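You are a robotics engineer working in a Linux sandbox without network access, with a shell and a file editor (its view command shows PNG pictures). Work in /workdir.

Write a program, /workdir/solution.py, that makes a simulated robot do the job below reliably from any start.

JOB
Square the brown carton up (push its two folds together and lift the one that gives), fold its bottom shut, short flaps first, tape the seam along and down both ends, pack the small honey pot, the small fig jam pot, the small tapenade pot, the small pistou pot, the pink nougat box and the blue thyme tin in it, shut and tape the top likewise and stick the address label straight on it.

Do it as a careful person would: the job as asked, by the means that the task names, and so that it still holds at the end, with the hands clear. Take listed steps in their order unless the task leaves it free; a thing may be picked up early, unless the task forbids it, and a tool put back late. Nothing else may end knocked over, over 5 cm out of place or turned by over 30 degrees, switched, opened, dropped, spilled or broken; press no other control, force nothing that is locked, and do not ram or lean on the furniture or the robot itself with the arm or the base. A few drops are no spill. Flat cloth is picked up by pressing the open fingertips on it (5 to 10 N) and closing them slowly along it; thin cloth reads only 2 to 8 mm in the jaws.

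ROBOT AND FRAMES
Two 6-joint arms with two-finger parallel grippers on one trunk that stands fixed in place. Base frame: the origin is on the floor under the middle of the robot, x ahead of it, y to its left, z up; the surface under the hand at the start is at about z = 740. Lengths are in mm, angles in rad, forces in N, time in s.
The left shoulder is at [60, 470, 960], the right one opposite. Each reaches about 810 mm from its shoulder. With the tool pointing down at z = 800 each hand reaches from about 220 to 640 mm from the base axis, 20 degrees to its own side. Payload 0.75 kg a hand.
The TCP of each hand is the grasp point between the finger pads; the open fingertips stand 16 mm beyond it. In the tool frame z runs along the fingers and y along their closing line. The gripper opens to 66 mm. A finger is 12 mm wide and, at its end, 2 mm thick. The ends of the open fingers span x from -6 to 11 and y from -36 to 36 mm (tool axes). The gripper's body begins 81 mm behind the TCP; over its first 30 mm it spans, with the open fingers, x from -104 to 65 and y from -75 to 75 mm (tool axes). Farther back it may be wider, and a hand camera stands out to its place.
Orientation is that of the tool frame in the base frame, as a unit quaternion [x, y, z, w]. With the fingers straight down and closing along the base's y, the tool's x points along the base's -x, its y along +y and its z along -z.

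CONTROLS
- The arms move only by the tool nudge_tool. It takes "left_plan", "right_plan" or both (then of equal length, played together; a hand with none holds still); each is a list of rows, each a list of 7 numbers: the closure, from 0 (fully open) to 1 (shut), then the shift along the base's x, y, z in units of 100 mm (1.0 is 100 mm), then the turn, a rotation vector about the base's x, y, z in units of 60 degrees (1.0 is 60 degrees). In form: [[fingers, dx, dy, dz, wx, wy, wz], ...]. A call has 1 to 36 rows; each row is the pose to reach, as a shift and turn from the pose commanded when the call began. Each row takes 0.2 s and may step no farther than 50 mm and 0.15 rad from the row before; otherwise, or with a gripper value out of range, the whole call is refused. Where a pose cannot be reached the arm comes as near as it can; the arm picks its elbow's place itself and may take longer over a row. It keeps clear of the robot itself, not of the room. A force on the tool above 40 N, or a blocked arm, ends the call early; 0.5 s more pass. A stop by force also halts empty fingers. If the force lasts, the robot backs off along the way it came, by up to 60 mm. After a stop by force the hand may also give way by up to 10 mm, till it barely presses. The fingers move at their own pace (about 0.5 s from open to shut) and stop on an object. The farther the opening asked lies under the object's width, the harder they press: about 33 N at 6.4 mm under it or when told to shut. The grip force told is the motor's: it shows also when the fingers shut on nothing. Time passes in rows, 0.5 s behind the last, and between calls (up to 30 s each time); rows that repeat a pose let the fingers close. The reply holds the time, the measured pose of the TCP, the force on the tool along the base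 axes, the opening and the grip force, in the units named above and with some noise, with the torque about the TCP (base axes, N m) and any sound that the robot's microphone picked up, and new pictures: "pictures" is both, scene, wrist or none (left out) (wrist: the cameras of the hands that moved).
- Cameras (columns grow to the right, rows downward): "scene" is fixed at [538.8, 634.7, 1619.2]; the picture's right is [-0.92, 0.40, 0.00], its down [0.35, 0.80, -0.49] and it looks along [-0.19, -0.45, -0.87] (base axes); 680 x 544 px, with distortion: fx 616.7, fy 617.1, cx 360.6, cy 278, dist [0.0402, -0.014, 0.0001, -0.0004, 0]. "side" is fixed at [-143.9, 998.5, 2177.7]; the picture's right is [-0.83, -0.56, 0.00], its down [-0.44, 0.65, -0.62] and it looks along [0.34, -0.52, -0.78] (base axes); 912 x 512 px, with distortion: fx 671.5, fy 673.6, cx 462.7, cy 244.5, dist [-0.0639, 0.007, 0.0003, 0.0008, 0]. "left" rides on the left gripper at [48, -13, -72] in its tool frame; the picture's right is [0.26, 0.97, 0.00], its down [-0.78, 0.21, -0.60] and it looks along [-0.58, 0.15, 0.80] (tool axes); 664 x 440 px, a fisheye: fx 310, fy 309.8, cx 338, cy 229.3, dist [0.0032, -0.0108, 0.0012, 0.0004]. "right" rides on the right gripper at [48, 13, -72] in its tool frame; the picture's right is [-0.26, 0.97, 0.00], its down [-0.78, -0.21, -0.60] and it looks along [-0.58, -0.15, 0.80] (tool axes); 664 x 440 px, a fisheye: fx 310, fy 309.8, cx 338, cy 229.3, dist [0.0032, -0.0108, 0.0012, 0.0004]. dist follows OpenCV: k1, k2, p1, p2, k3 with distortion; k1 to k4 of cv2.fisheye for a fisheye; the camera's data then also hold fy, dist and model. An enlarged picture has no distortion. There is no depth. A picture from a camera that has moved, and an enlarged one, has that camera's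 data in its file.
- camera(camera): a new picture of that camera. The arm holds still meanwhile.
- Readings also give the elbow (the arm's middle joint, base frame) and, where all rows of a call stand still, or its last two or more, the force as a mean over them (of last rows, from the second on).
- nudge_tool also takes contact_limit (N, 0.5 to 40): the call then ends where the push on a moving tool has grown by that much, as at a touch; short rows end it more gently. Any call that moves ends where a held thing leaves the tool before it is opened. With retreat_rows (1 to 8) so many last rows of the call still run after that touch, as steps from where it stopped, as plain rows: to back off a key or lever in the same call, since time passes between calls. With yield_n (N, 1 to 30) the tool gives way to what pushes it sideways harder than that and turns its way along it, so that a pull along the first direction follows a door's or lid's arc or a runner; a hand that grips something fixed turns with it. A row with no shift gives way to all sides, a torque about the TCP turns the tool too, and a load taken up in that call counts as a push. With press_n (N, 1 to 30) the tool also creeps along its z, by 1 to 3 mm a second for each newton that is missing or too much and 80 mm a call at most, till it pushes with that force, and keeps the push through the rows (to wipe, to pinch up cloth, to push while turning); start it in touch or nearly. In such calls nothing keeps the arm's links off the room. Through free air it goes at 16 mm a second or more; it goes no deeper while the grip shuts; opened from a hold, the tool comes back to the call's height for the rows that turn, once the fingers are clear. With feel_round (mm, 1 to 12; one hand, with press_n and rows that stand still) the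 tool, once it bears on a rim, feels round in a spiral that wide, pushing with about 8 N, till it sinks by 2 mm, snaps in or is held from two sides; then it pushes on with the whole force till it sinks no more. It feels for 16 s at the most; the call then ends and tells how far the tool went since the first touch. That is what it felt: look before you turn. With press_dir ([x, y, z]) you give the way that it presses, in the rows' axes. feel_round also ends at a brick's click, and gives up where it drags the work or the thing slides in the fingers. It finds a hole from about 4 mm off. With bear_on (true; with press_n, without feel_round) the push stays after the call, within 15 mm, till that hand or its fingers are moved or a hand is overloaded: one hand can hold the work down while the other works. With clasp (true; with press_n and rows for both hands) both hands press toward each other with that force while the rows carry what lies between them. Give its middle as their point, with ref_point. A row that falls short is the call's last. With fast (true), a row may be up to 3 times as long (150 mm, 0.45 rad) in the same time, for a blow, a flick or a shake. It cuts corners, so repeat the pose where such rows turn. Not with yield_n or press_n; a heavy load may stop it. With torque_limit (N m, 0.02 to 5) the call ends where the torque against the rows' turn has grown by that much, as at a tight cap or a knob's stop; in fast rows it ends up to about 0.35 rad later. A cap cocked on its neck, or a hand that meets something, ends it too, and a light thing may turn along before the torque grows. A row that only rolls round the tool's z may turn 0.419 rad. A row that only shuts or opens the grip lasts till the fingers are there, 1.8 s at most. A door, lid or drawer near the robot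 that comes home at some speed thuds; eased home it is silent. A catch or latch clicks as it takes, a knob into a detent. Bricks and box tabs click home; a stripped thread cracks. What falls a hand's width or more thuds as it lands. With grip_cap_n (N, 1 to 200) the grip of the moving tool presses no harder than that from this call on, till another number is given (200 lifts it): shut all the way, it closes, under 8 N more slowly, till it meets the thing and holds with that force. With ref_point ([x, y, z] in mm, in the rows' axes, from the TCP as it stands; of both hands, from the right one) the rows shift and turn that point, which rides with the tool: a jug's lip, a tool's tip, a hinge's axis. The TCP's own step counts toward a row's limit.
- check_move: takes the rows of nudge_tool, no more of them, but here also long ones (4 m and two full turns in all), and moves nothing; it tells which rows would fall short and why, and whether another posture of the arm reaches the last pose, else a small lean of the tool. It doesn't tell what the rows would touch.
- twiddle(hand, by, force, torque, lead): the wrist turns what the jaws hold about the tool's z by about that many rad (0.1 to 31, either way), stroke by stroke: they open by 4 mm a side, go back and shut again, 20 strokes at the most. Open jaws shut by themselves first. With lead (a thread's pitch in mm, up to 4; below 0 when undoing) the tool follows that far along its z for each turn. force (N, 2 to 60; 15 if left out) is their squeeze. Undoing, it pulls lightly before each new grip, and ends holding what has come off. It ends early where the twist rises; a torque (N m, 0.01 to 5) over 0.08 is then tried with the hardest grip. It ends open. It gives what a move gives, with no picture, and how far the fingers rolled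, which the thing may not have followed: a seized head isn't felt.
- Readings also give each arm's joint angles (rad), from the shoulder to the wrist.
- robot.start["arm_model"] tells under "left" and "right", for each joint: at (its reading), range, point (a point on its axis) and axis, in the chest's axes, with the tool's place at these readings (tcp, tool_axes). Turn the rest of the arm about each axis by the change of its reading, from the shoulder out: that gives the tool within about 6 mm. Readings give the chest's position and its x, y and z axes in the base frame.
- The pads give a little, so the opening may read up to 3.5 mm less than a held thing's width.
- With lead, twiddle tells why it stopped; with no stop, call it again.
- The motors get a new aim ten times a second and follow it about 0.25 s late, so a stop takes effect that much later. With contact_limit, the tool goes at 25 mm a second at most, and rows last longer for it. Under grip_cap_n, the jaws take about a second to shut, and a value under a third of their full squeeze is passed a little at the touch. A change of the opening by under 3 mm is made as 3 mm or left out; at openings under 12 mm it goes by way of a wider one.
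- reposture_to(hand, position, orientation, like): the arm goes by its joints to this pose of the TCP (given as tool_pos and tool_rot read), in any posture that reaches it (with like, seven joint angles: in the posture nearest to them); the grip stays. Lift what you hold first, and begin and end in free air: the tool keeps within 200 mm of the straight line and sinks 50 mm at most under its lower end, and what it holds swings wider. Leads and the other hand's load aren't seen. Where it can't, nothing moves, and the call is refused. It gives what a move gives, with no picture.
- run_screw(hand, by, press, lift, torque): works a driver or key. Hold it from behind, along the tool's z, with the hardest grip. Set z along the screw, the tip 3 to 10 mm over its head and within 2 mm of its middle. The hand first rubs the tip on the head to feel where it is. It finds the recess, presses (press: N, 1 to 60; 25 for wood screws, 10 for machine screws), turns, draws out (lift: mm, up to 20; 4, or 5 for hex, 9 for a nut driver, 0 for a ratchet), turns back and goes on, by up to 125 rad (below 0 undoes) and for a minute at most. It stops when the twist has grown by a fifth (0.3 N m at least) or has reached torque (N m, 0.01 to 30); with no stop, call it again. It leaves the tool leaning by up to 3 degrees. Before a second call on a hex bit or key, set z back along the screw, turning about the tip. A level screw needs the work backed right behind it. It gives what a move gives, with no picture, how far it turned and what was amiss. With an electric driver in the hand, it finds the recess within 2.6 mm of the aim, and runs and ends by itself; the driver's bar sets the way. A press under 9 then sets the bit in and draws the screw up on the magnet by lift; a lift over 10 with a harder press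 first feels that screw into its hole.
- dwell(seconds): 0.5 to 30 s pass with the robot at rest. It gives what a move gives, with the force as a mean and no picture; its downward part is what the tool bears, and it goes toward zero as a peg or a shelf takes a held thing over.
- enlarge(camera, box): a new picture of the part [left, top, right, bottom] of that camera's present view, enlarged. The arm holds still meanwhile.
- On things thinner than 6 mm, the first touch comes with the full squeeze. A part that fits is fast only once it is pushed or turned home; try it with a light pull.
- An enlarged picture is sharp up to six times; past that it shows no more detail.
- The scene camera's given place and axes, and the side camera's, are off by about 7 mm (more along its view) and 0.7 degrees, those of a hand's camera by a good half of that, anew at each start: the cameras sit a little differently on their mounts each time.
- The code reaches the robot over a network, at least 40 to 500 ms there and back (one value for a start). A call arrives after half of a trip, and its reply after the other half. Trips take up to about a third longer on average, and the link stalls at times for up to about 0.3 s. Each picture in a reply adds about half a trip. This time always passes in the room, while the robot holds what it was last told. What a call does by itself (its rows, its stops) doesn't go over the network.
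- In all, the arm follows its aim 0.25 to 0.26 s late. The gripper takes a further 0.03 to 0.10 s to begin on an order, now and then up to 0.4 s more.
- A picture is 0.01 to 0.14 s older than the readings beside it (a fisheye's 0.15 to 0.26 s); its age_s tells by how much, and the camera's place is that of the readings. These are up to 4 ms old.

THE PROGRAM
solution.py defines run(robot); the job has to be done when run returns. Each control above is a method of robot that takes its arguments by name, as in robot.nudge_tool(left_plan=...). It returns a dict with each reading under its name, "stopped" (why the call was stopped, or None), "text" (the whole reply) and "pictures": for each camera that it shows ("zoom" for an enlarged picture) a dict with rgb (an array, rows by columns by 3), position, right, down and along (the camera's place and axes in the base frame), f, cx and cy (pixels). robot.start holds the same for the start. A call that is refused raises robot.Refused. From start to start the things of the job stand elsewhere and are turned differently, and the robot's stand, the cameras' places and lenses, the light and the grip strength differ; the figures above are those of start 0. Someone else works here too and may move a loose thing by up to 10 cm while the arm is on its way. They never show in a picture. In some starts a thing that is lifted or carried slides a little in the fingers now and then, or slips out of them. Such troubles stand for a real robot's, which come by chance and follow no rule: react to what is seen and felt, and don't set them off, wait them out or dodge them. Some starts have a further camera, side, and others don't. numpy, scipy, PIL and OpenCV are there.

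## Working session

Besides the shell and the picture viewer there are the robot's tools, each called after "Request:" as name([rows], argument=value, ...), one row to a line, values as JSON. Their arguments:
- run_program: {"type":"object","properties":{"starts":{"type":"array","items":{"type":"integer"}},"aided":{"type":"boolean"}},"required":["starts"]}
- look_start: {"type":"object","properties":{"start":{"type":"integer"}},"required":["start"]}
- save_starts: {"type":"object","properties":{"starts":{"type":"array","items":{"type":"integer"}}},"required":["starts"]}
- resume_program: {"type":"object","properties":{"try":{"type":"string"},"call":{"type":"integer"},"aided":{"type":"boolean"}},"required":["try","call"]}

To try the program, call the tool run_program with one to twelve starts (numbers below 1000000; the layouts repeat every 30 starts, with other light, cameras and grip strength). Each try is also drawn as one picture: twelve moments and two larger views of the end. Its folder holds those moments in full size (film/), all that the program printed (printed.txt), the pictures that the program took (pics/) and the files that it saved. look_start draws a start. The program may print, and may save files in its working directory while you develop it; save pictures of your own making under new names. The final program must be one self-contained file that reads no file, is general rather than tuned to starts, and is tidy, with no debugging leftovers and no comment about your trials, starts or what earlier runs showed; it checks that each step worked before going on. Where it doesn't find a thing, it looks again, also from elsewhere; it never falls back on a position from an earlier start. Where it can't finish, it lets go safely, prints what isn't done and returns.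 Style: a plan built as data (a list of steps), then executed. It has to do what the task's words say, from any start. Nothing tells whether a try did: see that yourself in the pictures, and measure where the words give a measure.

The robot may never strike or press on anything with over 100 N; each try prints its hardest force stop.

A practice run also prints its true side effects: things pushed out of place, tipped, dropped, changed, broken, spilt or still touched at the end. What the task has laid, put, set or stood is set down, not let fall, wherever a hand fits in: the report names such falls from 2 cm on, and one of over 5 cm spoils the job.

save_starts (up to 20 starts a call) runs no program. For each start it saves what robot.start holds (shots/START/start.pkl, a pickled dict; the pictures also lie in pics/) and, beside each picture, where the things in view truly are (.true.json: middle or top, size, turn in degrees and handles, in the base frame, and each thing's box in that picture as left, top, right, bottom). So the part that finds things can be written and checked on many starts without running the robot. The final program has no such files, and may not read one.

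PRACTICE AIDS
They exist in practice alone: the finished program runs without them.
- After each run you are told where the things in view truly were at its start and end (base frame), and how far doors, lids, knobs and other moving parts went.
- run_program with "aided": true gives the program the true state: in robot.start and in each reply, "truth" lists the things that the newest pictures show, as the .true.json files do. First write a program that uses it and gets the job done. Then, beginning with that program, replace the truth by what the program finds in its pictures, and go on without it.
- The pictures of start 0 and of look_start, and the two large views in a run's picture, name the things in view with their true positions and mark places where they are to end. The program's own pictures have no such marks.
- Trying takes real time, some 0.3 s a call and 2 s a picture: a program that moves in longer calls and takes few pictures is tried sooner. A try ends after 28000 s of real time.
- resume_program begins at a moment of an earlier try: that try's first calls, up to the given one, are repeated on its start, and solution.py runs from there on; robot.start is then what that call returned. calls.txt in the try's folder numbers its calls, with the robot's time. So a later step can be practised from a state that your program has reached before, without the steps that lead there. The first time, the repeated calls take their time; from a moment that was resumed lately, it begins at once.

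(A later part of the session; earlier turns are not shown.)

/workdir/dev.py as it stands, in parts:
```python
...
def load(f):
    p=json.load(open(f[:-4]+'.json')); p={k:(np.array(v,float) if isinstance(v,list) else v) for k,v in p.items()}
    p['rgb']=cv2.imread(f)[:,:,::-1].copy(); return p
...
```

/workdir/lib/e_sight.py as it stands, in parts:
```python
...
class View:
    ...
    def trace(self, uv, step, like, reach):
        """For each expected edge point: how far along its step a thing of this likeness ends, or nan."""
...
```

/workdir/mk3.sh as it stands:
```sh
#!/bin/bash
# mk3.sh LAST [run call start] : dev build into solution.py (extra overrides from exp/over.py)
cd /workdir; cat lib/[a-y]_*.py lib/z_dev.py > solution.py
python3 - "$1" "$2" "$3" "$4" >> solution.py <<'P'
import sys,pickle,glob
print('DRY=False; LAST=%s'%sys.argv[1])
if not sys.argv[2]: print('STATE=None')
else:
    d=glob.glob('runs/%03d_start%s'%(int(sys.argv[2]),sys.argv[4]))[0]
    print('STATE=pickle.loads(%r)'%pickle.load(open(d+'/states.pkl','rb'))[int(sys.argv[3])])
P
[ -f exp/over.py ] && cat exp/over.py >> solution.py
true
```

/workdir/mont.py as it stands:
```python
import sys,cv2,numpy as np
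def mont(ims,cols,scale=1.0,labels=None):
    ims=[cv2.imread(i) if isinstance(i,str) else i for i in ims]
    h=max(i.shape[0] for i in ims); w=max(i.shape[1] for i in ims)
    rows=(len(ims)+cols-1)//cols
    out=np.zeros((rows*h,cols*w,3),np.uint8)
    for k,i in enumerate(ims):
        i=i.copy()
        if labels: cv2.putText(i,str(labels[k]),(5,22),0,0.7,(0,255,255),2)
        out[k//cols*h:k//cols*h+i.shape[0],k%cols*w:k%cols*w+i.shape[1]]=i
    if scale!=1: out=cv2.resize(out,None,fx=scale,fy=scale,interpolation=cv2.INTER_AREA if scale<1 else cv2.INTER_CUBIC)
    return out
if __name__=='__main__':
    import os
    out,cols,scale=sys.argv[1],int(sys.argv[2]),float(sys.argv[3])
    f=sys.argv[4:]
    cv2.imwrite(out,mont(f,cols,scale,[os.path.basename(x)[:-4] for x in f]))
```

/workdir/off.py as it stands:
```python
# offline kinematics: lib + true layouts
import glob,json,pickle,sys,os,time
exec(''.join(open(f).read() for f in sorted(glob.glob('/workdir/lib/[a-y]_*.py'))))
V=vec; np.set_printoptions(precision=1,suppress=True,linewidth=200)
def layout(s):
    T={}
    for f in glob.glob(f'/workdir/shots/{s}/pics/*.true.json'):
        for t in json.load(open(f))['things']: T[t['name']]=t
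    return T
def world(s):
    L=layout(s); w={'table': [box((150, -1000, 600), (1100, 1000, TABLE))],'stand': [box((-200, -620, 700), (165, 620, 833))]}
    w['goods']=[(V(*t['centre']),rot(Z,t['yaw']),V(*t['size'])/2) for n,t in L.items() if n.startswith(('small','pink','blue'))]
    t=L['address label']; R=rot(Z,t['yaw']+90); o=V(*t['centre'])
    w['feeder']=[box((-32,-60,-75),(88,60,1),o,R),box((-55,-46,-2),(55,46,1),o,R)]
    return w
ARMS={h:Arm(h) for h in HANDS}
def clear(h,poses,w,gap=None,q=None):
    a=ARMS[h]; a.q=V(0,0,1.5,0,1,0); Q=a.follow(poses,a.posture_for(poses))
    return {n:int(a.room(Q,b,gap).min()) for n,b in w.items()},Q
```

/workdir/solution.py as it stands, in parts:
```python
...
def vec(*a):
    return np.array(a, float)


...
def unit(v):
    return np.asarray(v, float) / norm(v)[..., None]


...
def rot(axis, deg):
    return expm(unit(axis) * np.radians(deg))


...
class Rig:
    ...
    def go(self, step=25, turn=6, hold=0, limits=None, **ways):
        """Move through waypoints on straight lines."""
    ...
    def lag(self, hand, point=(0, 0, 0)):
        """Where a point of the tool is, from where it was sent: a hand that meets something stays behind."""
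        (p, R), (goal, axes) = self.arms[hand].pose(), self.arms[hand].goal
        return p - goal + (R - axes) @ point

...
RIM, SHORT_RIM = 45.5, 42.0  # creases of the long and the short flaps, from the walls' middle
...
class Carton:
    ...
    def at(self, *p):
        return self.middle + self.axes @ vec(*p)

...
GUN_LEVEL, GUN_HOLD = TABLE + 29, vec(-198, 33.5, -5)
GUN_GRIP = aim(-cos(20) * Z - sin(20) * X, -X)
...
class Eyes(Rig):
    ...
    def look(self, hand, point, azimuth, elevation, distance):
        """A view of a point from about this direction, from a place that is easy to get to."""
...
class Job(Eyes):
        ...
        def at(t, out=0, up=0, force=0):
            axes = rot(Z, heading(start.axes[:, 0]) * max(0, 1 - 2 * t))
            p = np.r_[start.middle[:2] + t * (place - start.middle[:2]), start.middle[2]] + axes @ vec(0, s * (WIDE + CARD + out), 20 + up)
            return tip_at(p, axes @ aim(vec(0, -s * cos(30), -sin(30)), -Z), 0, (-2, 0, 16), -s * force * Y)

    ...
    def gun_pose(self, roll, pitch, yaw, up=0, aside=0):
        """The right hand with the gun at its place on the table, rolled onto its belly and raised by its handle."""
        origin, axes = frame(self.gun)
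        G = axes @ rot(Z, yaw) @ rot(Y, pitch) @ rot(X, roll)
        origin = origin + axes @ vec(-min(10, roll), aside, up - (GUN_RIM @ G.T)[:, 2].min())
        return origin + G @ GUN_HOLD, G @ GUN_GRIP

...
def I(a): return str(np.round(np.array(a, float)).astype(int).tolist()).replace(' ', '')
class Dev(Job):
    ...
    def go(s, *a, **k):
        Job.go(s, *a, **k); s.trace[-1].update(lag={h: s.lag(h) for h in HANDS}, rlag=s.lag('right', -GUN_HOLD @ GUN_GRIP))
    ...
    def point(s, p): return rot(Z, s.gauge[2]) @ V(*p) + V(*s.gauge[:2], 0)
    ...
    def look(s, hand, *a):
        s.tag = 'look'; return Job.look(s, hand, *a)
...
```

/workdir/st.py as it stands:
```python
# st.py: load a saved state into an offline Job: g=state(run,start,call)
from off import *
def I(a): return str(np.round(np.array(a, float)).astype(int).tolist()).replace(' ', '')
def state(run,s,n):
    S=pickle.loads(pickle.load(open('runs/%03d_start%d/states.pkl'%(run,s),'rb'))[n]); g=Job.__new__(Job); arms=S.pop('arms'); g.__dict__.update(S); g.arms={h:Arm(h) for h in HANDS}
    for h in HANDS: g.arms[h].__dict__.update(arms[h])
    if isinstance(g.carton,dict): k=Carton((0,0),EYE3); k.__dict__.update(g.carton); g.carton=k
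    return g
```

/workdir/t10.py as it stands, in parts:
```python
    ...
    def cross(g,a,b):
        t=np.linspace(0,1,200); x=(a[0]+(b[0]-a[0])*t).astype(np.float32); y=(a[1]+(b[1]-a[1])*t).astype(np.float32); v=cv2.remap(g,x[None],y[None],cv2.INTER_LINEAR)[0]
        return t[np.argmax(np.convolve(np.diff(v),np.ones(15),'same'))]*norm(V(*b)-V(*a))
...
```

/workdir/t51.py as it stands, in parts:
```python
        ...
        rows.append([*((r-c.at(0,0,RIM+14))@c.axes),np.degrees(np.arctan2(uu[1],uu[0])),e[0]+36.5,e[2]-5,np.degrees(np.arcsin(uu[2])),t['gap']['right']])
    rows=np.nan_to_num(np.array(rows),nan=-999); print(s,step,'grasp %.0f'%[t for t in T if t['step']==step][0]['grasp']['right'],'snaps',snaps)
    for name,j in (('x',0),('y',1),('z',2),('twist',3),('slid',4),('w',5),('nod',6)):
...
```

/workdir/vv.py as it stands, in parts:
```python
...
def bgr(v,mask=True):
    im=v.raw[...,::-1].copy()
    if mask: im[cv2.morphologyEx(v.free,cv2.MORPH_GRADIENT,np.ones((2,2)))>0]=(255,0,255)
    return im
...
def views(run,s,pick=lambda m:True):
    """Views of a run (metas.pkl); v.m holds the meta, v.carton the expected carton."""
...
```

```bash
cd /workdir && ls runs | tail -30 | tr '\n' ' '; python3 t51.py 67 1,7,11,14,20,24,26,2 y,twist,slid 2>&1 | cut -c1-100; grep -n "def roll_tape" -A40 old/lib066/g_job.py | head -5; grep -n "def tape" -A48 old/lib066/g_job.py
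```

```text
064_start18 064_start23 064_start5 065_start10 065_start16 065_start18 065_start24 066_start12 066_start13 066_start16 066_start6 067_start1 067_start11 067_start14 067_start2 067_start20 067_start24 067_start26 067_start7 068_start7 069_start7 070_start1 071_start7 072_start1 073_start1 073_start11 073_start2 073_start20 073_start24 073_start5 Traceback (most recent call last):
  File "/workdir/t51.py", line 17, in <module>
    rows=np.nan_to_num(np.array(rows),nan=-999); print(s,step,'grasp %.0f'%[t for t in T if t['step'
                                                                           ~~~~~~~~~~~~~~~~~~~~~~~~~
KeyError: 'grasp'
291:    def tape(self, pitch):
292-        """Roll a strip up the far end, along the seam and down the near end, and cut it there, while the left hand holds
293-        the flaps down. On the near end the gun stands at this pitch."""
294-        arm, carton, top, end = self.arms['right'], self.carton, RIM + 2 + 12, LONG + CARD + 12
295-        found, snug = {'slid': 0, 'wall': 0}, arm.gap
296-
297-        def roller(x, z, pitch, along=0, down=0):
298-            G = carton.axes @ rot(Y, pitch) @ rot(X, 90)
299-            reach, force = G @ (found['slid'] * X - GUN_HOLD), carton.axes @ vec(along, 0, -down)
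300-            torque = np.cross(reach, force) / 1000
301-            twist = 4 * (torque + np.cross(G @ vec(85, 15, 0), 3.9 * Z) / 1000) @ G[:, 2]
302-            return carton.at(x + found['wall'], -7, top + z) - reach, G @ rot(Z, twist) @ GUN_GRIP, None, np.r_[force, torque]
303-
304-        def roller_now(sense):
305-            """Where the roller is on the carton. A gun that is turned in the grip pries the fingers apart."""
306-            twist = sense * np.interp(arm.gap - snug, (0, .5, 6), (0, 4, 21))
307-            p, R = arm.pose()
308-            return (p + R @ GUN_GRIP.T @ rot(Z, twist) @ (found['slid'] * X - GUN_HOLD) - carton.at(0, 0, top)) @ carton.axes
309-
310-        def leg(sense, heights, pitch):
311-            """Press the roller on an end wall where that turns out to be, and roll it along."""
312-            x = sense * end
313-            self.go(right=[roller(x, heights[0], pitch), roller(x, heights[0], pitch, -6 * sense)], step=5, turn=3)
314-            found['wall'] = np.clip(roller_now(sense)[0] - x, -10, 10)
315-            self.go(right=[roller(x, z, pitch, -6 * sense) for z in heights], step=5)
316-
317-        x, y, _ = (self.arms['left'].tip() - carton.middle) @ carton.axes
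318-        self.go(left=self.holder(x, y, 3, 18, 2))
319-        self.go(right=[roller(end + 28, 28, 70), roller(end + 10, -57, 100)], step=20, turn=4)
320-        leg(1, (-57, -18), 100)
321-        self.go(right=[roller(end - 8, -18, 100), roller(end - 8, 14, 100), roller(end - 26, 14, 100)], step=6, turn=3)
322-        self.go(right=[roller(end - 26, 0, 100), roller(end - 28, 0, 100, 0, 8)], step=5, turn=3)
323-        found.update(slid=np.clip(roller_now(0)[2], -8, 15), wall=0)
324-        self.go(right=[roller(end - 28, 0, 100, 0, 8), roller(60, 0, 100, -1, 8)], step=6)
325-        self.go(left=[self.holder(x, y, 10), self.holder(x, 10, 14), self.holder(0, 58, 14), self.holder(0, 58, 3, 14)], step=8)
326-        self.go(right=roller(-93, 0, 100, -1, 8), step=8)
327-        self.go(right=[roller(-93, 1, 100), roller(-93, 2, 70), roller(-93, 2, pitch)], left=self.holder(0, 58, 3, 20, -2), step=10, turn=5)
328-        self.go(right=[roller(-112, 2, pitch), roller(-end - 6, -9, pitch), roller(-end - 6, -20, pitch)], step=5)
329-        leg(-1, (-20, -60), pitch)
330-        self.go(right=[roller(-end, -60, 48, 4), roller(-end - 2, -60, 56, 4), roller(-end - 5, -60, 64, 4)], step=8, turn=4)
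331-        self.go(right=[roller(-end - 30, -55, 64), roller(-end - 50, 28, 64)], step=8, turn=4)
332-        self.go(left=[self.holder(0, 58, 3), self.holder(-10, 100, 55)])
333-        self.see_tape()
334-
335-    # ------------------------------------------------------------ the goods
336-
337-    def pack(self, name, spot, grips):
338-        """Set one of the goods on a spot of the carton's floor. Grips are the ways the hand can stand there: yaw, pitch, lean."""
339-        arm, carton, size = self.arms['left'], self.carton, GOODS[name]
```

```bash
cd /workdir && sed -i "s/\['grasp'\]\['right'\],'snaps'/.get('grasp',{'right':0})['right'],'snaps'/" t51.py && python3 t51.py 67 1,7,11,14,20,24,26,2 twist 2>&1 | cut -c1-100 | paste - - ; python3 - <<'E'
import pickle
for s in (1,7,11,14,20,24,26,2):
    T=pickle.load(open(f'/workdir/runs/067_start{s}/trace.pkl','rb'))
    for step in (9,25):
        r=[t for t in T if t['step']==step and t['name']=='nudge_tool'][1:18]
        if r: print(s,step,[(i,[e[7:] for e in t['extra'] if 'heard' in e][0]) for i,t in enumerate(r) if any('heard' in e for e in t['extra'])])
E
cat t24.py
```

```text
1 9 grasp 0 snaps [12]	  twist    0    9   10    1   -1   -2   -2   -1   -1   -1   -8   -9   -9   -9   -8   -9
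1 25 grasp 0 snaps []	  twist    0    2
7 9 grasp 0 snaps [13]	  twist    0    9   10    1   -2   -2   -2   -2   -1   -1  -10  -11  -11   -9  -10  -10
7 25 grasp 0 snaps [1, 4, 12]	  twist    0    9    9    1   -2   -3   -3   -2   -2   -2   -9  -10  -11  -10  -10  -10
11 9 grasp 0 snaps [12]	  twist    0    8    9    1   -3   -1   -1   -1   -1   -2  -10  -10  -11  -10  -10   -9
14 9 grasp 0 snaps [12]	  twist    0    9    9    1   -2   -2   -2   -1    0    0   -9   -9   -9   -7   -7   -7
14 25 grasp 0 snaps [2, 12]	  twist    0   10   10    1   -3   -3   -3   -3   -1   -1   -8   -8   -8   -8   -8   -8
20 9 grasp 0 snaps [13]	  twist    0    8    9    1   -3   -3   -2   -2   -1   -1  -10  -11  -11  -11  -11  -10
24 9 grasp 0 snaps [7, 13]	  twist   -1    8    9    1   -2   -1   -1   -1   -1   -1   -9   -9   -9   -9   -9   -9
26 9 grasp 0 snaps [12]	  twist    0    9   11    1   -2   -1   -1   -2    0   -1   -9   -9   -9   -8   -8   -8
26 25 grasp 0 snaps [12]	  twist    0    9   10    1   -2   -2   -2   -1    0    0   -9  -11  -10   -8   -7   -8
2 9 grasp 0 snaps [13]	  twist    0    9   11    1   -3   -2   -2   -3   -1   -2  -10  -11  -11  -11  -11   -9
1 9 [(2, 'rip, rip'), (4, 'rip'), (5, 'rip'), (7, 'rip, rip, rip'), (10, 'rip'), (12, 'snap')]
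1 25 [(1, 'rip')]
7 9 [(1, 'rip'), (3, 'rip'), (5, 'rip'), (7, 'rip, rip, rip'), (13, 'snap')]
7 25 [(1, 'rip, snap, rip'), (4, 'snap, rip'), (5, 'rip'), (7, 'rip, rip, rip'), (10, 'rip'), (12, 'snap')]
11 9 [(3, 'rip'), (5, 'rip'), (6, 'rip'), (7, 'rip, rip, rip'), (10, 'rip'), (12, 'snap')]
14 9 [(2, 'rip'), (4, 'rip'), (5, 'rip'), (7, 'rip, rip, rip'), (10, 'rip'), (12, 'snap')]
14 25 [(1, 'rip'), (2, 'snap, rip, rip'), (4, 'rip'), (5, 'rip'), (7, 'rip, rip, rip'), (10, 'rip'), (12, 'snap')]
20 9 [(4, 'rip'), (5, 'rip'), (7, 'rip, rip, rip'), (13, 'snap')]
24 9 [(1, 'rip'), (2, 'rip'), (5, 'rip'), (7, 'snap, rip'), (13, 'snap')]
26 9 [(1, 'rip'), (2, 'rip'), (4, 'rip'), (5, 'rip'), (7, 'rip, rip, rip'), (10, 'rip'), (12, 'snap')]
26 25 [(1, 'rip'), (2, 'rip'), (3, 'rip'), (4, 'rip'), (5, 'rip'), (7, 'rip, rip, rip'), (8, 'rip'), (10, 'rip'), (12, 'snap')]
2 9 [(4, 'rip'), (5, 'rip'), (7, 'rip, rip, rip'), (13, 'snap')]
# t24.py RUN starts : rectified tape views (near wall | top | far wall), 1 px/mm
from vv import *
run=int(sys.argv[1]); rows=[]; extra=[]
def rect(v,o,a,b,w,h):
    g=np.stack(np.meshgrid(np.arange(w)-w/2,np.arange(h)-h/2),-1); return sample(v.raw[...,::-1].astype(np.float32),v.project(o+g[...,:1]*a+g[...,1:]*b)).astype(np.uint8)
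for s in map(int,sys.argv[2].split(',')):
    vs=views(run,s,lambda m:m['tag'] in('tape','inhand')); extra+=[bgr(v) for v in vs if v.tag=='inhand']; vs=[v for v in vs if v.tag=='tape']
    for k in range(0,len(vs)-2,3):
        P={v.m['asked'][0][1]:v for v in vs[k:k+3]}; c=vs[k].carton; A=c.axes; e=LONG+CARD
        im=np.hstack([rect(P['near'],c.at(-e,0,RIM+2-48),A[:,2],A[:,1],96,110),rect(P['seam'],c.at(0,0,RIM+2),A[:,0],A[:,1],218,110),rect(P['far'],c.at(e,0,RIM+2-48),-A[:,2],A[:,1],96,110)])
        im[55,::4]=0; im[::4,96-45]=255; im[::4,314+45]=255; cv2.putText(im,vs[k].name,(100,12),0,.45,(0,0,0)); rows.append(im)
out=mont(rows,3,1.15)
if extra:
    e=mont(extra,4,.55); W=max(e.shape[1],out.shape[1]); out=np.vstack([np.pad(i,((0,0),(0,W-i.shape[1]),(0,0))) for i in (out,e)])
cv2.imwrite('v/a.png',out)
```

```bash
cd /workdir && cat vv.py | head -40; python3 - <<'E'
from vv import *
vs=views(73,2,lambda m:m['step']==25 and m['tag']=='tape')
vs5=views(73,5,lambda m:m['step']==25 and m['tag']=='tape')
print([v.name for v in vs],[ (v.name,v.m['asked'][0][1]) for v in vs5])
cv2.imwrite('v/a.png',mont([bgr(v) for v in (vs[0],vs[2],vs5[0],vs5[1])],2,.9))
E
```

```text
from off import *
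from mont import mont
def load_views(run,s):
    L=pickle.load(open('runs/%03d_start%d/views.pkl'%(run,s),'rb')); A={h:Arm(h) for h in HANDS}; out=[]
    for d in L:
        for h in HANDS:
            A[h].q=d['q'][h]; A[h].gap=d['gap'][h]; A[h].grip=1-min(d['gap'][h],66)/66
            if 'errors' in d: A[h].errors=d['errors'][h].copy(); A[h].cargo=d['cargo'][h]
        pic={**d['pic'],'rgb':cv2.imdecode(d['pic']['rgb'],1)}; v=View(A[d['h']],A[OTHER[d['h']]],pic); v.raw=pic['rgb']; v.tag=d['tag']; v.truth=d['truth']; v.d=d; out.append(v)
    return out,A
def bgr(v,mask=True):
    im=v.raw[...,::-1].copy()
    if mask: im[cv2.morphologyEx(v.free,cv2.MORPH_GRADIENT,np.ones((2,2)))>0]=(255,0,255)
    return im
def dots(im,uv,col=(0,0,255),r=1):
    for p in uv:
        if np.isfinite(p).all() and abs(p).max()<5000: cv2.circle(im,tuple(np.round(p*16).astype(int)),int(16*r),col,-1,cv2.LINE_AA,4)
    return im
def show(ims,cols,scale=1,labels=None): cv2.imwrite('/workdir/v/a.png',mont(ims,cols,scale,labels))
if os.path.exists('/workdir/v/a.png'): os.remove('/workdir/v/a.png')
def I(a): return str(np.round(np.array(a, float)).astype(int).tolist()).replace(' ', '')
def views(run,s,pick=lambda m:True):
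    """Views of a run (metas.pkl); v.m holds the meta, v.carton the expected carton."""
    d='/workdir/runs/%03d_start%d/'%(run,s); M=pickle.load(open(d+'metas.pkl','rb')); F=[f for f in sorted(glob.glob(d+'pics/*.png')) if not os.path.basename(f).startswith('000')]; out=[]
    for (n,m),f in zip(M.items(),F[-len(M):] if len(F)>len(M) and 'resumed' in next(iter(M.values())) else F):
        if not pick(m): continue
        A={h:Arm(h) for h in HANDS}
        for h in HANDS:
            for k in('q','gap','errors','cargo','grip'): setattr(A[h],k,m[k][h])
        pic={**m['pic'],'rgb':cv2.imread(f)[...,::-1]}; v=View(A[m['h']],A[OTHER[m['h']]],pic); v.raw=pic['rgb']; v.m=m; v.tag=m['tag']; v.n=n; v.name=f'{run}/{s}/{m["step"]}'; v.carton=None
        if m['carton']: v.carton=Carton((0,0),EYE3); v.carton.__dict__.update(m['carton'])
        out.append(v)
    return out
def tpoint(v,p): g=v.m['gauge']; return rot(Z,g[2])@V(*p)+V(*g[:2],0)
def tplace(v,name,turn=0,off=(0,0,0)):
    t=[t for n,t in v.m['truth'].items() if n.endswith(name)]
    if not t: return None
    t=t[0]; a=t['yaw']+turn+v.m['gauge'][2]; return V(*(tpoint(v,t['centre'])+rot(Z,a)@off)[:2],a)
['73/2/25', '73/2/25', '73/2/25', '73/2/25', '73/2/25'] [('73/5/25', 'seam'), ('73/5/25', 'near'), ('73/5/25', 'near'), ('73/5/25', 'near'), ('73/5/25', 'near'), ('73/5/25', 'near'), ('73/5/25', 'seam'), ('73/5/25', 'near'), ('73/5/25', 'far')]
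```

View /workdir/v/a.png

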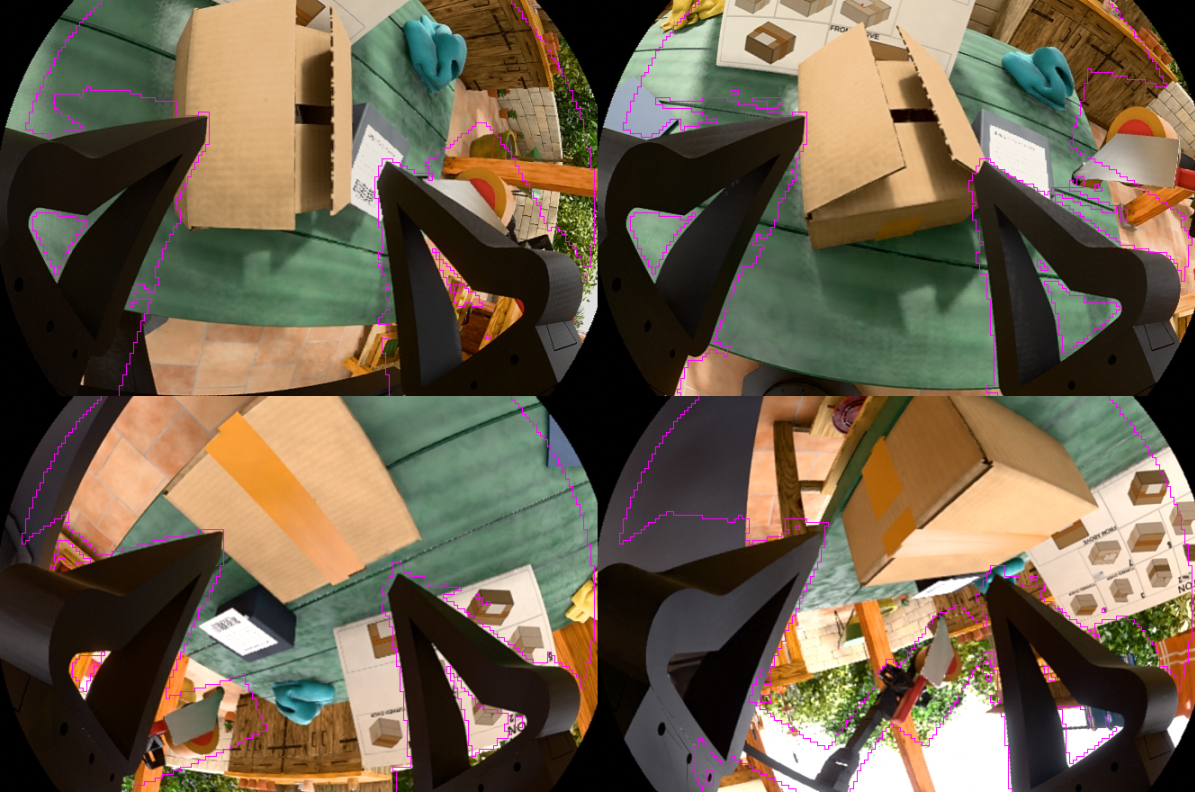

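```bash
cd /workdir && python3 - <<'E'
import pickle
for s,step in ((2,25),(2,9),(11,25),(5,25),(20,9),(24,25)):
    T=pickle.load(open(f'/workdir/runs/073_start{s}/trace.pkl','rb'))
    r=[t for t in T if t['step']==step and t['name']=='nudge_tool'][1:19]
    print(s,step,[(i,[e[7:] for e in t['extra'] if 'heard' in e][0]) for i,t in enumerate(r) if any('heard' in e for e in t['extra'])])
    if s==2 and step==25:
        for i,t in enumerate(r): print(i,{n[13:]:v['now'] for n,v in t['truth'].items() if 'top flap' in n},[n for n in t['truth'] if 'tape' in n])
E
python3 t25.py 73 5 25 19 | cut -c1-200 | tail -10; ls runs/073_start2 runs/073_start2/film; python3 - <<'E'
from vv import *
vs=views(73,2,lambda m:m['step']==25)
print([(v.n,v.tag) for v in vs])
ims=[cv2.imread(f) for f in sorted(glob.glob('runs/073_start2/film/*'))[-3:]]
print([i.shape for i in ims])
cv2.imwrite('v/a.png',mont([bgr(v) for v in vs if v.n in (544,550,553)]+[cv2.resize(ims[-1],(664,440))],2,.9))
E
```

```text
2 25 [(1, 'rip'), (9, 'snap')]
0 {'front top flap': 88.7, 'back top flap': 90.3, 'left top flap': 90.0, 'right top flap': 90.0} ['small tapenade pot', 'red tape gun']
1 {'front top flap': 88.6, 'back top flap': 90.3, 'left top flap': 90.0, 'right top flap': 90.0} ['small tapenade pot', 'red tape gun']
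2 {'front top flap': 88.6, 'back top flap': 90.3, 'left top flap': 90.0, 'right top flap': 90.0} ['small tapenade pot', 'red tape gun']
3 {'front top flap': 88.7, 'back top flap': 90.3, 'left top flap': 90.0, 'right top flap': 90.0} ['small tapenade pot', 'red tape gun']
4 {'front top flap': 88.6, 'back top flap': 90.3, 'left top flap': 90.0, 'right top flap': 90.0} ['small tapenade pot', 'red tape gun']
5 {'front top flap': 90.3, 'back top flap': 90.3, 'right top flap': 90.0, 'left top flap': 90.0} ['small tapenade pot', 'red tape gun']
6 {'front top flap': 90.3, 'back top flap': 90.3, 'right top flap': 90.0, 'left top flap': 90.0} ['small tapenade pot', 'red tape gun']
7 {'front top flap': 90.3, 'back top flap': 90.3, 'right top flap': 90.0, 'left top flap': 90.0} ['small tapenade pot', 'red tape gun']
8 {'front top flap': 90.2, 'right top flap': 90.0, 'left top flap': 90.0, 'back top flap': 88.9} ['small tapenade pot', 'red tape gun']
9 {'front top flap': 90.3, 'right top flap': 90.0, 'left top flap': 90.0, 'back top flap': 53.6} ['small tapenade pot', 'red tape gun']
10 {'front top flap': 90.2, 'left top flap': 90.0, 'right top flap': 90.0, 'back top flap': 53.6} ['small tapenade pot', 'red tape gun']
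11 {'front top flap': 90.2, 'left top flap': 90.0, 'right top flap': 90.0, 'back top flap': 53.6} ['small tapenade pot', 'red tape gun']
12 {'front top flap': 90.2, 'left top flap': 90.0, 'right top flap': 90.0, 'back top flap': 53.6} ['small tapenade pot', 'red tape gun']
13 {'front top flap': 90.2, 'left top flap': 90.0, 'right top flap': 90.0, 'back top flap': 53.6} ['small tapenade pot', 'red tape gun']
14 {'front top flap': 90.2, 'left top flap': 90.0, 'right top flap': 90.0, 'back top flap': 53.6} ['small tapenade pot', 'red tape gun']
15 {'front top flap': 90.3, 'left top flap': 90.0, 'right top flap': 90.0, 'back top flap': 53.6} ['small tapenade pot', 'red tape gun']
16 {'front top flap': 90.2, 'left top flap': 90.0, 'right top flap': 90.0, 'back top flap': 53.6} ['small tapenade pot', 'red tape gun']
17 {'front top flap': 53.2, 'left top flap': 89.0, 'right top flap': 89.0, 'back top flap': 53.2} ['small tapenade pot', 'red tape gun']
2 9 [(1, 'rip'), (3, 'rip'), (5, 'rip'), (7, 'rip'), (9, 'rip, rip, rip'), (12, 'rip'), (14, 'rip'), (15, 'snap')]
11 25 [(1, 'rip'), (3, 'rip'), (5, 'rip'), (7, 'rip'), (9, 'rip, rip, rip'), (12, 'rip'), (14, 'rip, snap, rip'), (15, 'snap')]
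5 25 [(1, 'rip'), (3, 'rip'), (4, 'rip'), (7, 'rip'), (9, 'rip, rip, rip'), (10, 'rip'), (12, 'rip'), (13, 'snap'), (15, 'rip')]
20 9 [(1, 'rip'), (3, 'rip, rip'), (5, 'rip'), (7, 'rip'), (9, 'rip, rip, rip'), (12, 'rip'), (14, 'rip'), (15, 'rip, snap')]
24 25 [(1, 'rip'), (3, 'rip'), (5, 'rip'), (7, 'rip'), (9, 'rip, rip, rip'), (12, 'rip'), (14, 'rip'), (15, 'snap')]
  484 rlag [5,0,-1] T -0.41 gap 21.8 q3 71 [8,3,0]  ctn[0,0,0] true[68,-2,0] pitch 98 twist -0 slid 2
  485 rlag [5,0,-2] T -0.50 gap 21.8 q3 110 [7,3,0]  ctn[0,0,0] true[-89,-2,0] pitch 99 twist -1 slid 2 rip, rip, rip
  486 rlag [0,4,5] T -0.40 gap 21.8 q3 132 [5,4,-10]  ctn[0,0,0] true[-96,1,11] pitch 41 twist -0 slid 3 rip
  487 rlag [2,3,5] T -0.39 gap 21.8 q3 137 [0,-3,1]  ctn[0,0,0] true[-124,-10,-15] pitch 41 twist -1 slid 3
  488 rlag [17,-4,13] T -0.48 gap 22.2 q3 136 [-1,1,-11]  ctn[0,0,0] true[-77,-15,16] pitch 27 twist -3 slid 3 rip
  489 rlag [18,-3,14] T -0.21 gap 22.2 q3 134 [-5,-4,1]  ctn[0,0,0] true[-65,-14,17] pitch 27 twist -3 slid 3 snap
  490 rlag [22,-1,20] T 0.07 gap 21.8 q3 133 [-3,-4,3]  ctn[0,0,0] true[-54,-12,2] pitch 23 twist 0 slid 3
  491 rlag [26,10,29] T 0.95 gap 22.0 q3 126 [-5,-3,8]  ctn[0,0,0] true[-38,-8,1] pitch 42 twist 3 slid 2 rip
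  492 rlag [3,1,4] T -0.23 gap 21.8 q3 125 [1,-1,-10]  ctn[0,0,0] true[-45,-7,84] pitch 44 twist 0 slid 2
  493 rlag [3,1,4] T -0.23 gap 21.8 q3 125 [1,1,-10]  ctn[0,0,0] true[-43,-7,85] pitch 43 twist 0 slid 3
runs/073_start2:
calls.txt
film
film.png
metas.pkl
pics
printed.txt
solution.py
states.pkl
trace.pkl

runs/073_start2/film:
00_0s.png
01_35s.png
02_84s.png
03_119s.png
04_196s.png
05_283s.png
06_437s.png
07_599s.png
08_739s.png
09_863s.png
10_1064s.png
11_1214s.png
[(528, 'carton'), (531, 'carton'), (535, 'carton'), (538, 'carton'), (541, 'tape'), (544, 'tape'), (547, 'tape'), (550, 'tape'), (553, 'tape'), (560, 'carton'), (567, 'carton'), (574, 'carton')]
[(400, 640, 3), (400, 640, 3), (400, 640, 3)]
```

View /workdir/v/a.png

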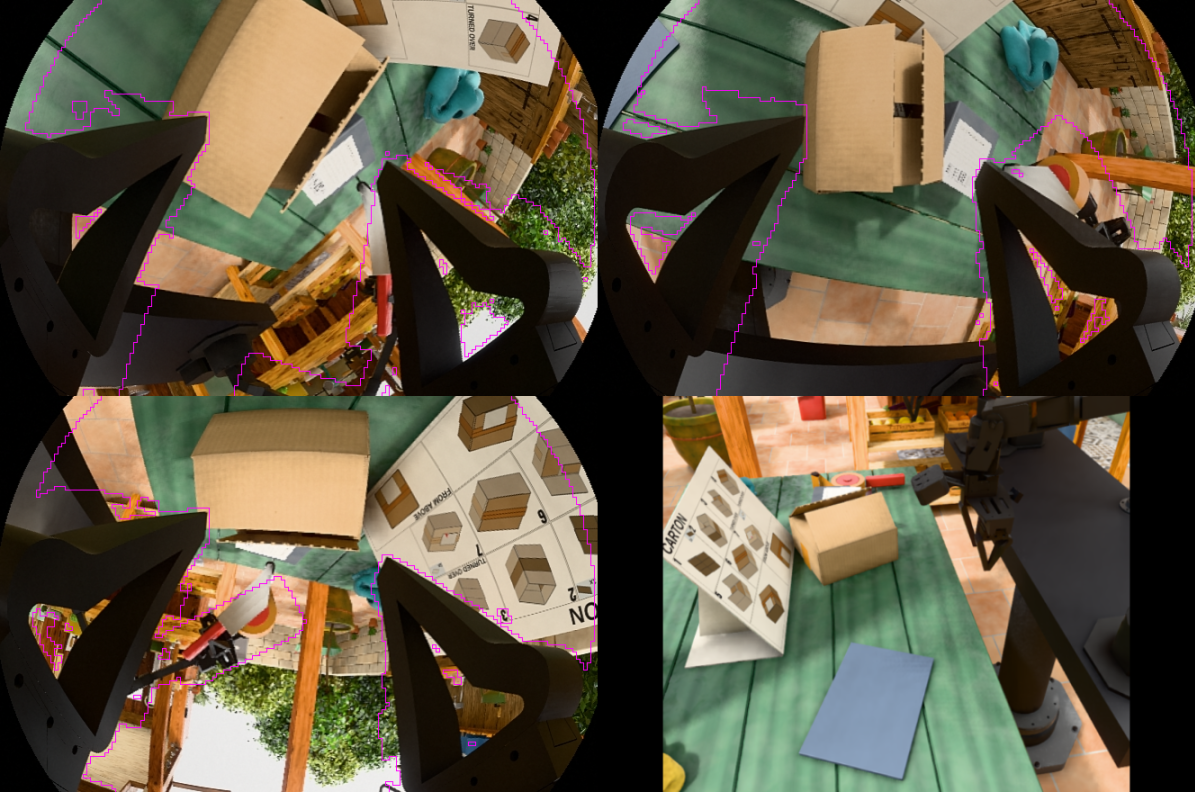

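```bash
cd /workdir && python3 t51.py 73 11,20,24,2,5 x,z | cut -c1-100; python3 - <<'E'
import pickle
T=pickle.load(open(f'/workdir/runs/073_start2/trace.pkl','rb'))
for t in T:
    if t['n'] in (503,511,197): print(t['n'],t['truth'].get('red tape gun'),t['pose']['right'])
E
```

```text
11 9 grasp 28 snaps [15]
  x      128  120  122  121   98   96   96   79   66  -89  -97 -126 -124 -124 -125 -132
  z      -58  -59  -59  -21    7    1    1    0    1    0    6  -19  -28  -29  -59  -56
11 25 grasp 28 snaps [14, 15]
  x      128  121  122  120   98   97   96   60   56 -101  -99 -127 -124 -124 -125 -131
  z      -60  -58  -58  -23    6    0    1    1    1    1    3  -23  -28  -28  -61  -59
20 9 grasp 26 snaps [15]
  x      126  122  122  120   93   93   92   70   61  -96  -99 -130 -123 -124 -123 -131
  z      -56  -58  -58  -20    9    1    2    0    1    0    4  -23  -28  -28  -58  -57
20 25 grasp 27 snaps [15]
  x      125  121  122  121   95   98  100   60   59  -98 -101 -131 -122 -124 -124 -132
  z      -54  -53  -54  -18   11    1    0    0    0    1    6  -20  -22  -23  -54  -54
24 9 grasp 30 snaps [15]
  x      131  120  120  123  102  102  103   76   69  -88  -94 -124 -123 -123 -123 -131
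  z      -55  -54  -54  -19    9    0    0    0    1    0    9  -17  -25  -25  -54  -55
24 25 grasp 30 snaps [15]
  x      126  121  120  123   96   96   96   56   55 -105  -98 -128 -124 -124 -124 -129
  z      -60  -58  -58  -22    6    0    1    1    1    1    5  -22  -26  -27  -57  -58
2 9 grasp 24 snaps [15]
  x      128  121  122  123   98   97   97   64   60  -97  -96 -126 -122 -123 -122 -133
  z      -54  -56  -57  -20    9    0    0    1    1    0    6  -20  -29  -29  -60  -56
2 25 grasp 24 snaps [9]
  x      127  123  125  124   94   93   93   62   55  -99  -99 -126 -124 -124 -125 -133
  z      -59  -59  -59  -21    7    1    1    2    2    1    5  -21  -28  -28  -62  -56
5 9 grasp 33 snaps [15]
  x      128  123  123  124  100   98   99   72   68  -89  -96 -125 -121 -121 -121 -129
  z      -56  -57  -58  -20    7    0    0    1    1    0    8  -17  -16  -16  -48  -52
5 25 grasp 32 snaps [13]
  x      130  123  123  123  100  105  105   69   68  -89  -96 -124  -77  -65  -54  -38
  z      -55  -54  -54  -12   14    0    0    0    0    0   11  -15   16   17    2    1
197 {'name': 'red tape gun', 'centre': [552.0, -34.0, 1072.0], 'size': [307.0, 125.0, 58.0], 'yaw': 164.0, 'tilt': 93, 'foot_top_z': [910.0, 1235.0], 'handles': [[550.0, -39.0, 1167.0]]} (array([ 549.11659906,  -30.99887838, 1137.0184887 ]), array([[ 0.10373902,  0.99460179,  0.00234466],
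       [-0.34282122,  0.03354384,  0.93880159],
       [ 0.93365509, -0.09819415,  0.3444504 ]]))
503 {'name': 'red tape gun', 'centre': [532.0, -414.0, 868.0], 'size': [307.0, 125.0, 58.0], 'yaw': -15.0, 'tilt': 72, 'foot_top_z': [731.0, 1006.0], 'handles': [[445.0, -398.0, 902.0]]} (array([ 478.5638037 , -397.51102699,  881.70591358]), array([[-0.81017172,  0.54270403, -0.22157194],
       [-0.11563562,  0.2225952 ,  0.96802881],
       [ 0.57467399,  0.80989117, -0.11758442]]))
511 {'name': 'red tape gun', 'centre': [563.0, -27.0, 977.0], 'size': [307.0, 125.0, 58.0], 'yaw': 148.0, 'tilt': 96, 'foot_top_z': [812.0, 1142.0], 'handles': [[563.0, -38.0, 1071.0]]} (array([ 562.51924224,  -28.40035329, 1045.62189367]), array([[ 9.23945266e-02,  9.95111599e-01,  3.48734411e-02],
       [-3.50807649e-01, -2.45641147e-04,  9.36447507e-01],
       [ 9.31878342e-01, -9.87564939e-02,  3.49070064e-01]]))
```

```bash
cd /workdir && cat > exp/over.py <<'E'
def exper(self):
    carton, top = self.carton, RIM + 2 + 12; off = np.zeros(3)
    def roller(x, z, y=-7, nod=0, down=0, pitch=100):
        G = carton.axes @ rot(X, nod) @ rot(Y, pitch) @ rot(X, 90)
        reach, force = -G @ GUN_HOLD, carton.axes @ vec(0, 0, -down)
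        return carton.at(x, y, top + z + off[2]) - reach, G @ GUN_GRIP, None, np.r_[force, np.cross(reach, force) / 1000]
    def say(tag):
        t = self.trace[-1]; k = t['truth'].get('red tape gun'); p, R = t['pose']['right']; G = R @ GUN_GRIP.T; out = ''
        if k:
            h = self.point(k['handles'][0]); d = unit(self.point(k['centre']) - h); w = unit(G[:, 2] - d * (G[:, 2] @ d)); u = rot(w, -10.36) @ d; r = h + 234.5 * u - 33.5 * np.cross(w, u)
            out = I((r - carton.at(0, 0, top)) @ carton.axes) + ' tilt %.1f' % np.degrees(np.arcsin(u @ carton.axes[:, 1]))
        print(tag, out, 'Fz %.1f' % t['force']['right'][2], *[e[7:] for e in t['extra'] if 'heard' in e], end=' | ')
    self.go(right=[self.gun_pose(85, 40, -5, 200, 200), roller(70, 90)], step=20)
    off[2] = 12
    self.go(right=[roller(70, 15), roller(70, 0), roller(70, 0, down=6)], step=6)
    off[2] += self.lag('right', -GUN_HOLD @ GUN_GRIP)[2]; print('off', off[2])
    self.go(right=[roller(70, 0), roller(70, 110)]); say('lift'); print()
    for y, nod, down, z in [(-7, 0, 0, 14), (-7, 0, 1.5, 0), (-7, 0, 2.5, 0), (-7, 0, 3.5, 0), (-7, 0, 4.5, 0), (-7, 0, 8, 0), (-7, -3, 8, 0), (-7, -6, 8, 0), (-7, 3, 8, 0), (-7, 6, 8, 0), (-7, 10, 8, 0), (-7, 14, 8, 0), (-7, 18, 8, 0), (10, 4, 8, 0), (30, 4, 8, 0)]:
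        self.go(right=[roller(70, 20, y, nod)]); self.go(right=[roller(70, z, y, nod), roller(70, z, y, nod, down)], step=6); say(f'y{y} nod{nod} F{down}')
        self.go(right=roller(-70, z, y, nod, down), step=8); say('')
        self.go(right=[roller(-70, z, y, nod), roller(-70, 110, y, nod), roller(70, 110, y, nod)]); print(*[e[7:] for e in self.trace[-1]['extra'] if 'heard' in e])
    self.go(right=[self.gun_pose(85, 40, -5, 200, 200), self.gun_pose(75, 35, -14, 100)], step=15)
    self.look('left', carton.at(0, 0, RIM), 130, 60, 280)
Dev.put_gun = exper
E
./mk3.sh 26 73 512 24; python3 -c "import ast;ast.parse(open('solution.py').read())"
```

```text
(no output)
```

Request:
resume_program(try="073_start24", call=512, aided=true)

```text
start 24: the program ran to its end; ended at 1331 s after 67 calls; force stops 0; side effects: pc gun is still touched; picture: runs/074_start24/film.png
truly, at the start (base frame, mm): brown carton middle [403.0, 68.0, 742.0], turned -86.0 degrees; small honey pot middle [315.0, 296.0, 769.0], turned 104.0 degrees; brown carton inside top [364.0, 65.0, 838.0], turned -86.0 degrees; small fig jam pot middle [294.0, 381.0, 769.0], turned 104.0 degrees; small tapenade pot middle [395.0, 315.0, 769.0], turned 104.0 degrees; small pistou pot middle [374.0, 401.0, 769.0], turned 104.0 degrees; pink nougat box middle [474.0, 335.0, 762.0], turned 104.0 degrees; blue thyme tin middle [454.0, 420.0, 765.0], turned 104.0 degrees; address label middle [451.0, -292.0, 815.0], turned -103.0 degrees; brown carton left bottom flap middle [313.0, 72.0, 749.0], turned to 0.0 degrees (shut 90.0, open 0.0); brown carton front bottom flap middle [309.0, 61.0, 742.0], turned to 0.0 degrees (shut 90.0, open 0.0); brown carton left wall middle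 [402.0, 78.0, 749.0], turned to 2.0 degrees (shut 90.0, open 0.0); brown carton back bottom flap middle [323.0, -128.0, 752.0], turned to 0.0 degrees (shut 90.0, open 0.0); brown carton back wall middle [417.0, -121.0, 752.0], turned to 178.0 degrees (shut 90.0, open 0.0); brown carton right bottom flap middle [328.0, -138.0, 745.0], turned to -0.0 degrees (shut 90.0, open 0.0); brown carton right wall middle [418.0, -131.0, 745.0], turned to 2.0 degrees (shut 90.0, open 0.0)
truly, at the end (base frame, mm): brown carton middle [402.0, 60.0, 787.0], turned -1.0 degrees; small honey pot middle [472.0, -73.0, 768.0], turned 22.0 degrees; small fig jam pot middle [471.0, -6.0, 768.0], turned 78.0 degrees; small tapenade pot middle [407.0, -73.0, 768.0], turned -5.0 degrees; small pistou pot middle [416.0, 1.0, 768.0], turned 104.0 degrees; pink nougat box middle [338.0, -66.0, 761.0], turned -92.0 degrees; blue thyme tin middle [342.0, -8.0, 764.0], turned 87.0 degrees; address label middle [451.0, -292.0, 815.0], turned -103.0 degrees; red tape gun middle [496.0, -452.0, 961.0], turned -1.0 degrees; brown carton front top flap middle [401.0, 12.0, 833.0], turned to 90.2 degrees (shut 90.0, open 0.0); brown carton left top flap middle [344.0, -34.0, 829.0], turned to 89.9 degrees (shut 90.0, open 0.0); brown carton back top flap middle [405.0, -85.0, 833.0], turned to 90.0 degrees (shut 90.0, open 0.0); brown carton right top flap middle [462.0, -39.0, 829.0], turned to 89.9 degrees (shut 90.0, open 0.0); brown carton left wall middle [296.0, -35.0, 787.0], turned to 88.0 degrees (shut 90.0, open 0.0); brown carton front bottom flap middle [401.0, 12.0, 742.0], turned to 90.0 degrees (shut 90.0, open 0.0); brown carton left bottom flap middle [344.0, -34.0, 745.0], turned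 to 89.8 degrees (shut 90.0, open 0.0)
truly, parts that move: brown carton left bottom flap turns from 90 (shut) to 0 (open) degrees: 0 at the start, 0 to 123.3 on the way, 89.8 at the end; brown carton front bottom flap turns from 90 (shut) to 0 (open) degrees: 0 at the start, -1.3 to 90.4 on the way, 90 at the end; brown carton left wall turns from 90 (shut) to 0 (open) degrees: 2 at the start, 2 to 135 on the way, 88 at the end; brown carton back bottom flap turns from 90 (shut) to 0 (open) degrees: 0 at the start, -0.1 to 90.3 on the way, 90 at the end; brown carton back wall turns from 90 (shut) to 0 (open) degrees: 178 at the start, 45 to 178 on the way, 92 at the end; brown carton right bottom flap turns from 90 (shut) to 0 (open) degrees: -0 at the start, -0 to 123.8 on the way, 89.8 at the end; brown carton right wall turns from 90 (shut) to 0 (open) degrees: 2 at the start, 2 to 135 on the way, 88 at the end; brown carton back top flap turns from 90 (shut) to 0 (open) degrees: 0 at the start, -0.8 to 90.3 on the way, 90 at the end
26#512 off 12.92781286756704
lift [63,22,107] tilt 5.8 Fz -9.2 | 
y-7 nod0 F0 [60,21,13] tilt 5.8 Fz -0.5 |  [-77,18,13] tilt 5.7 Fz -8.9 | 
y-7 nod0 F1.5 [64,20,1] tilt 6.5 Fz 2.5 |  [-75,20,1] tilt 6.4 Fz -5.4 | 
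y-7 nod0 F2.5 [66,18,2] tilt 6.5 Fz 2.9 |  [-73,19,1] tilt 5.9 Fz -5.3 | 
y-7 nod0 F3.5 [65,17,2] tilt 5.9 Fz 4.1 |  [-73,19,1] tilt 5.9 Fz -4.4 | 
y-7 nod0 F4.5 [64,19,1] tilt 5.9 Fz 4.1 |  [-72,17,1] tilt 5.4 Fz -2.1 | 
y-7 nod0 F8 [67,17,2] tilt 6.0 Fz 6.6 rip |  [-69,17,1] tilt 5.5 Fz 1.5 snap | 
y-7 nod-3 F8 [64,17,1] tilt 2.4 Fz 7.6 |  [-68,17,0] tilt 2.6 Fz 2.0 | 
y-7 nod-6 F8 [62,20,1] tilt 0.0 Fz 7.5 |  [-73,17,0] tilt 0.1 Fz 1.9 rip | snap
y-7 nod3 F8 [66,35,3] tilt 13.4 Fz 8.9 |  [-72,38,4] tilt 14.0 Fz 2.3 | 
y-7 nod6 F8 [63,33,3] tilt 15.6 Fz 7.0 |  [-77,48,5] tilt 19.4 Fz 0.4 | 
y-7 nod10 F8 [67,40,4] tilt 20.9 Fz 6.4 |  [-67,68,5] tilt 28.0 Fz -5.5 | 
y-7 nod14 F8 [71,65,6] tilt 30.8 Fz 1.8 |  [-67,64,6] tilt 31.0 Fz -5.4 | 
y-7 nod18 F8 [70,64,6] tilt 34.2 Fz 1.4 |  [-68,63,7] tilt 34.3 Fz -6.0 | 
y10 nod4 F8 [67,78,4] tilt 20.6 Fz 6.6 |  [-67,99,6] tilt 26.6 Fz -3.3 | 
y30 nod4 F8 [66,74,3] tilt 14.5 Fz 8.7 |  [-69,77,4] tilt 15.7 Fz 2.7 | 
[end] #579 1330s
```

```bash
cd /workdir && python3 - <<'E'
s=open('exp/over.py').read()
a=s.index('[(-7, 0, 0, 14)'); b=s.index(']:',a)
s=s[:a]+'[(-25, -6, 0, 14), (-25, -6, .5, 0), (-25, -6, 1.5, 0), (-25, -6, 2.5, 0), (-25, -6, 3.5, 0), (-25, -6, 4.5, 0), (-25, -6, 6, 0), (-14, -6, 7, 0), (-37, -6, 7, 0), (-42, -6, 7, 0), (-25, -2, 7, 0), (-25, -11, 7, 0), (-25, 0, 7, 0), (-25, -14, 7, 0)'+s[b:]
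open('exp/over.py','w').write(s)
E
./mk3.sh 26 73 512 24; python3 -c "import ast;ast.parse(open('solution.py').read())"
```

```text
(no output)
```

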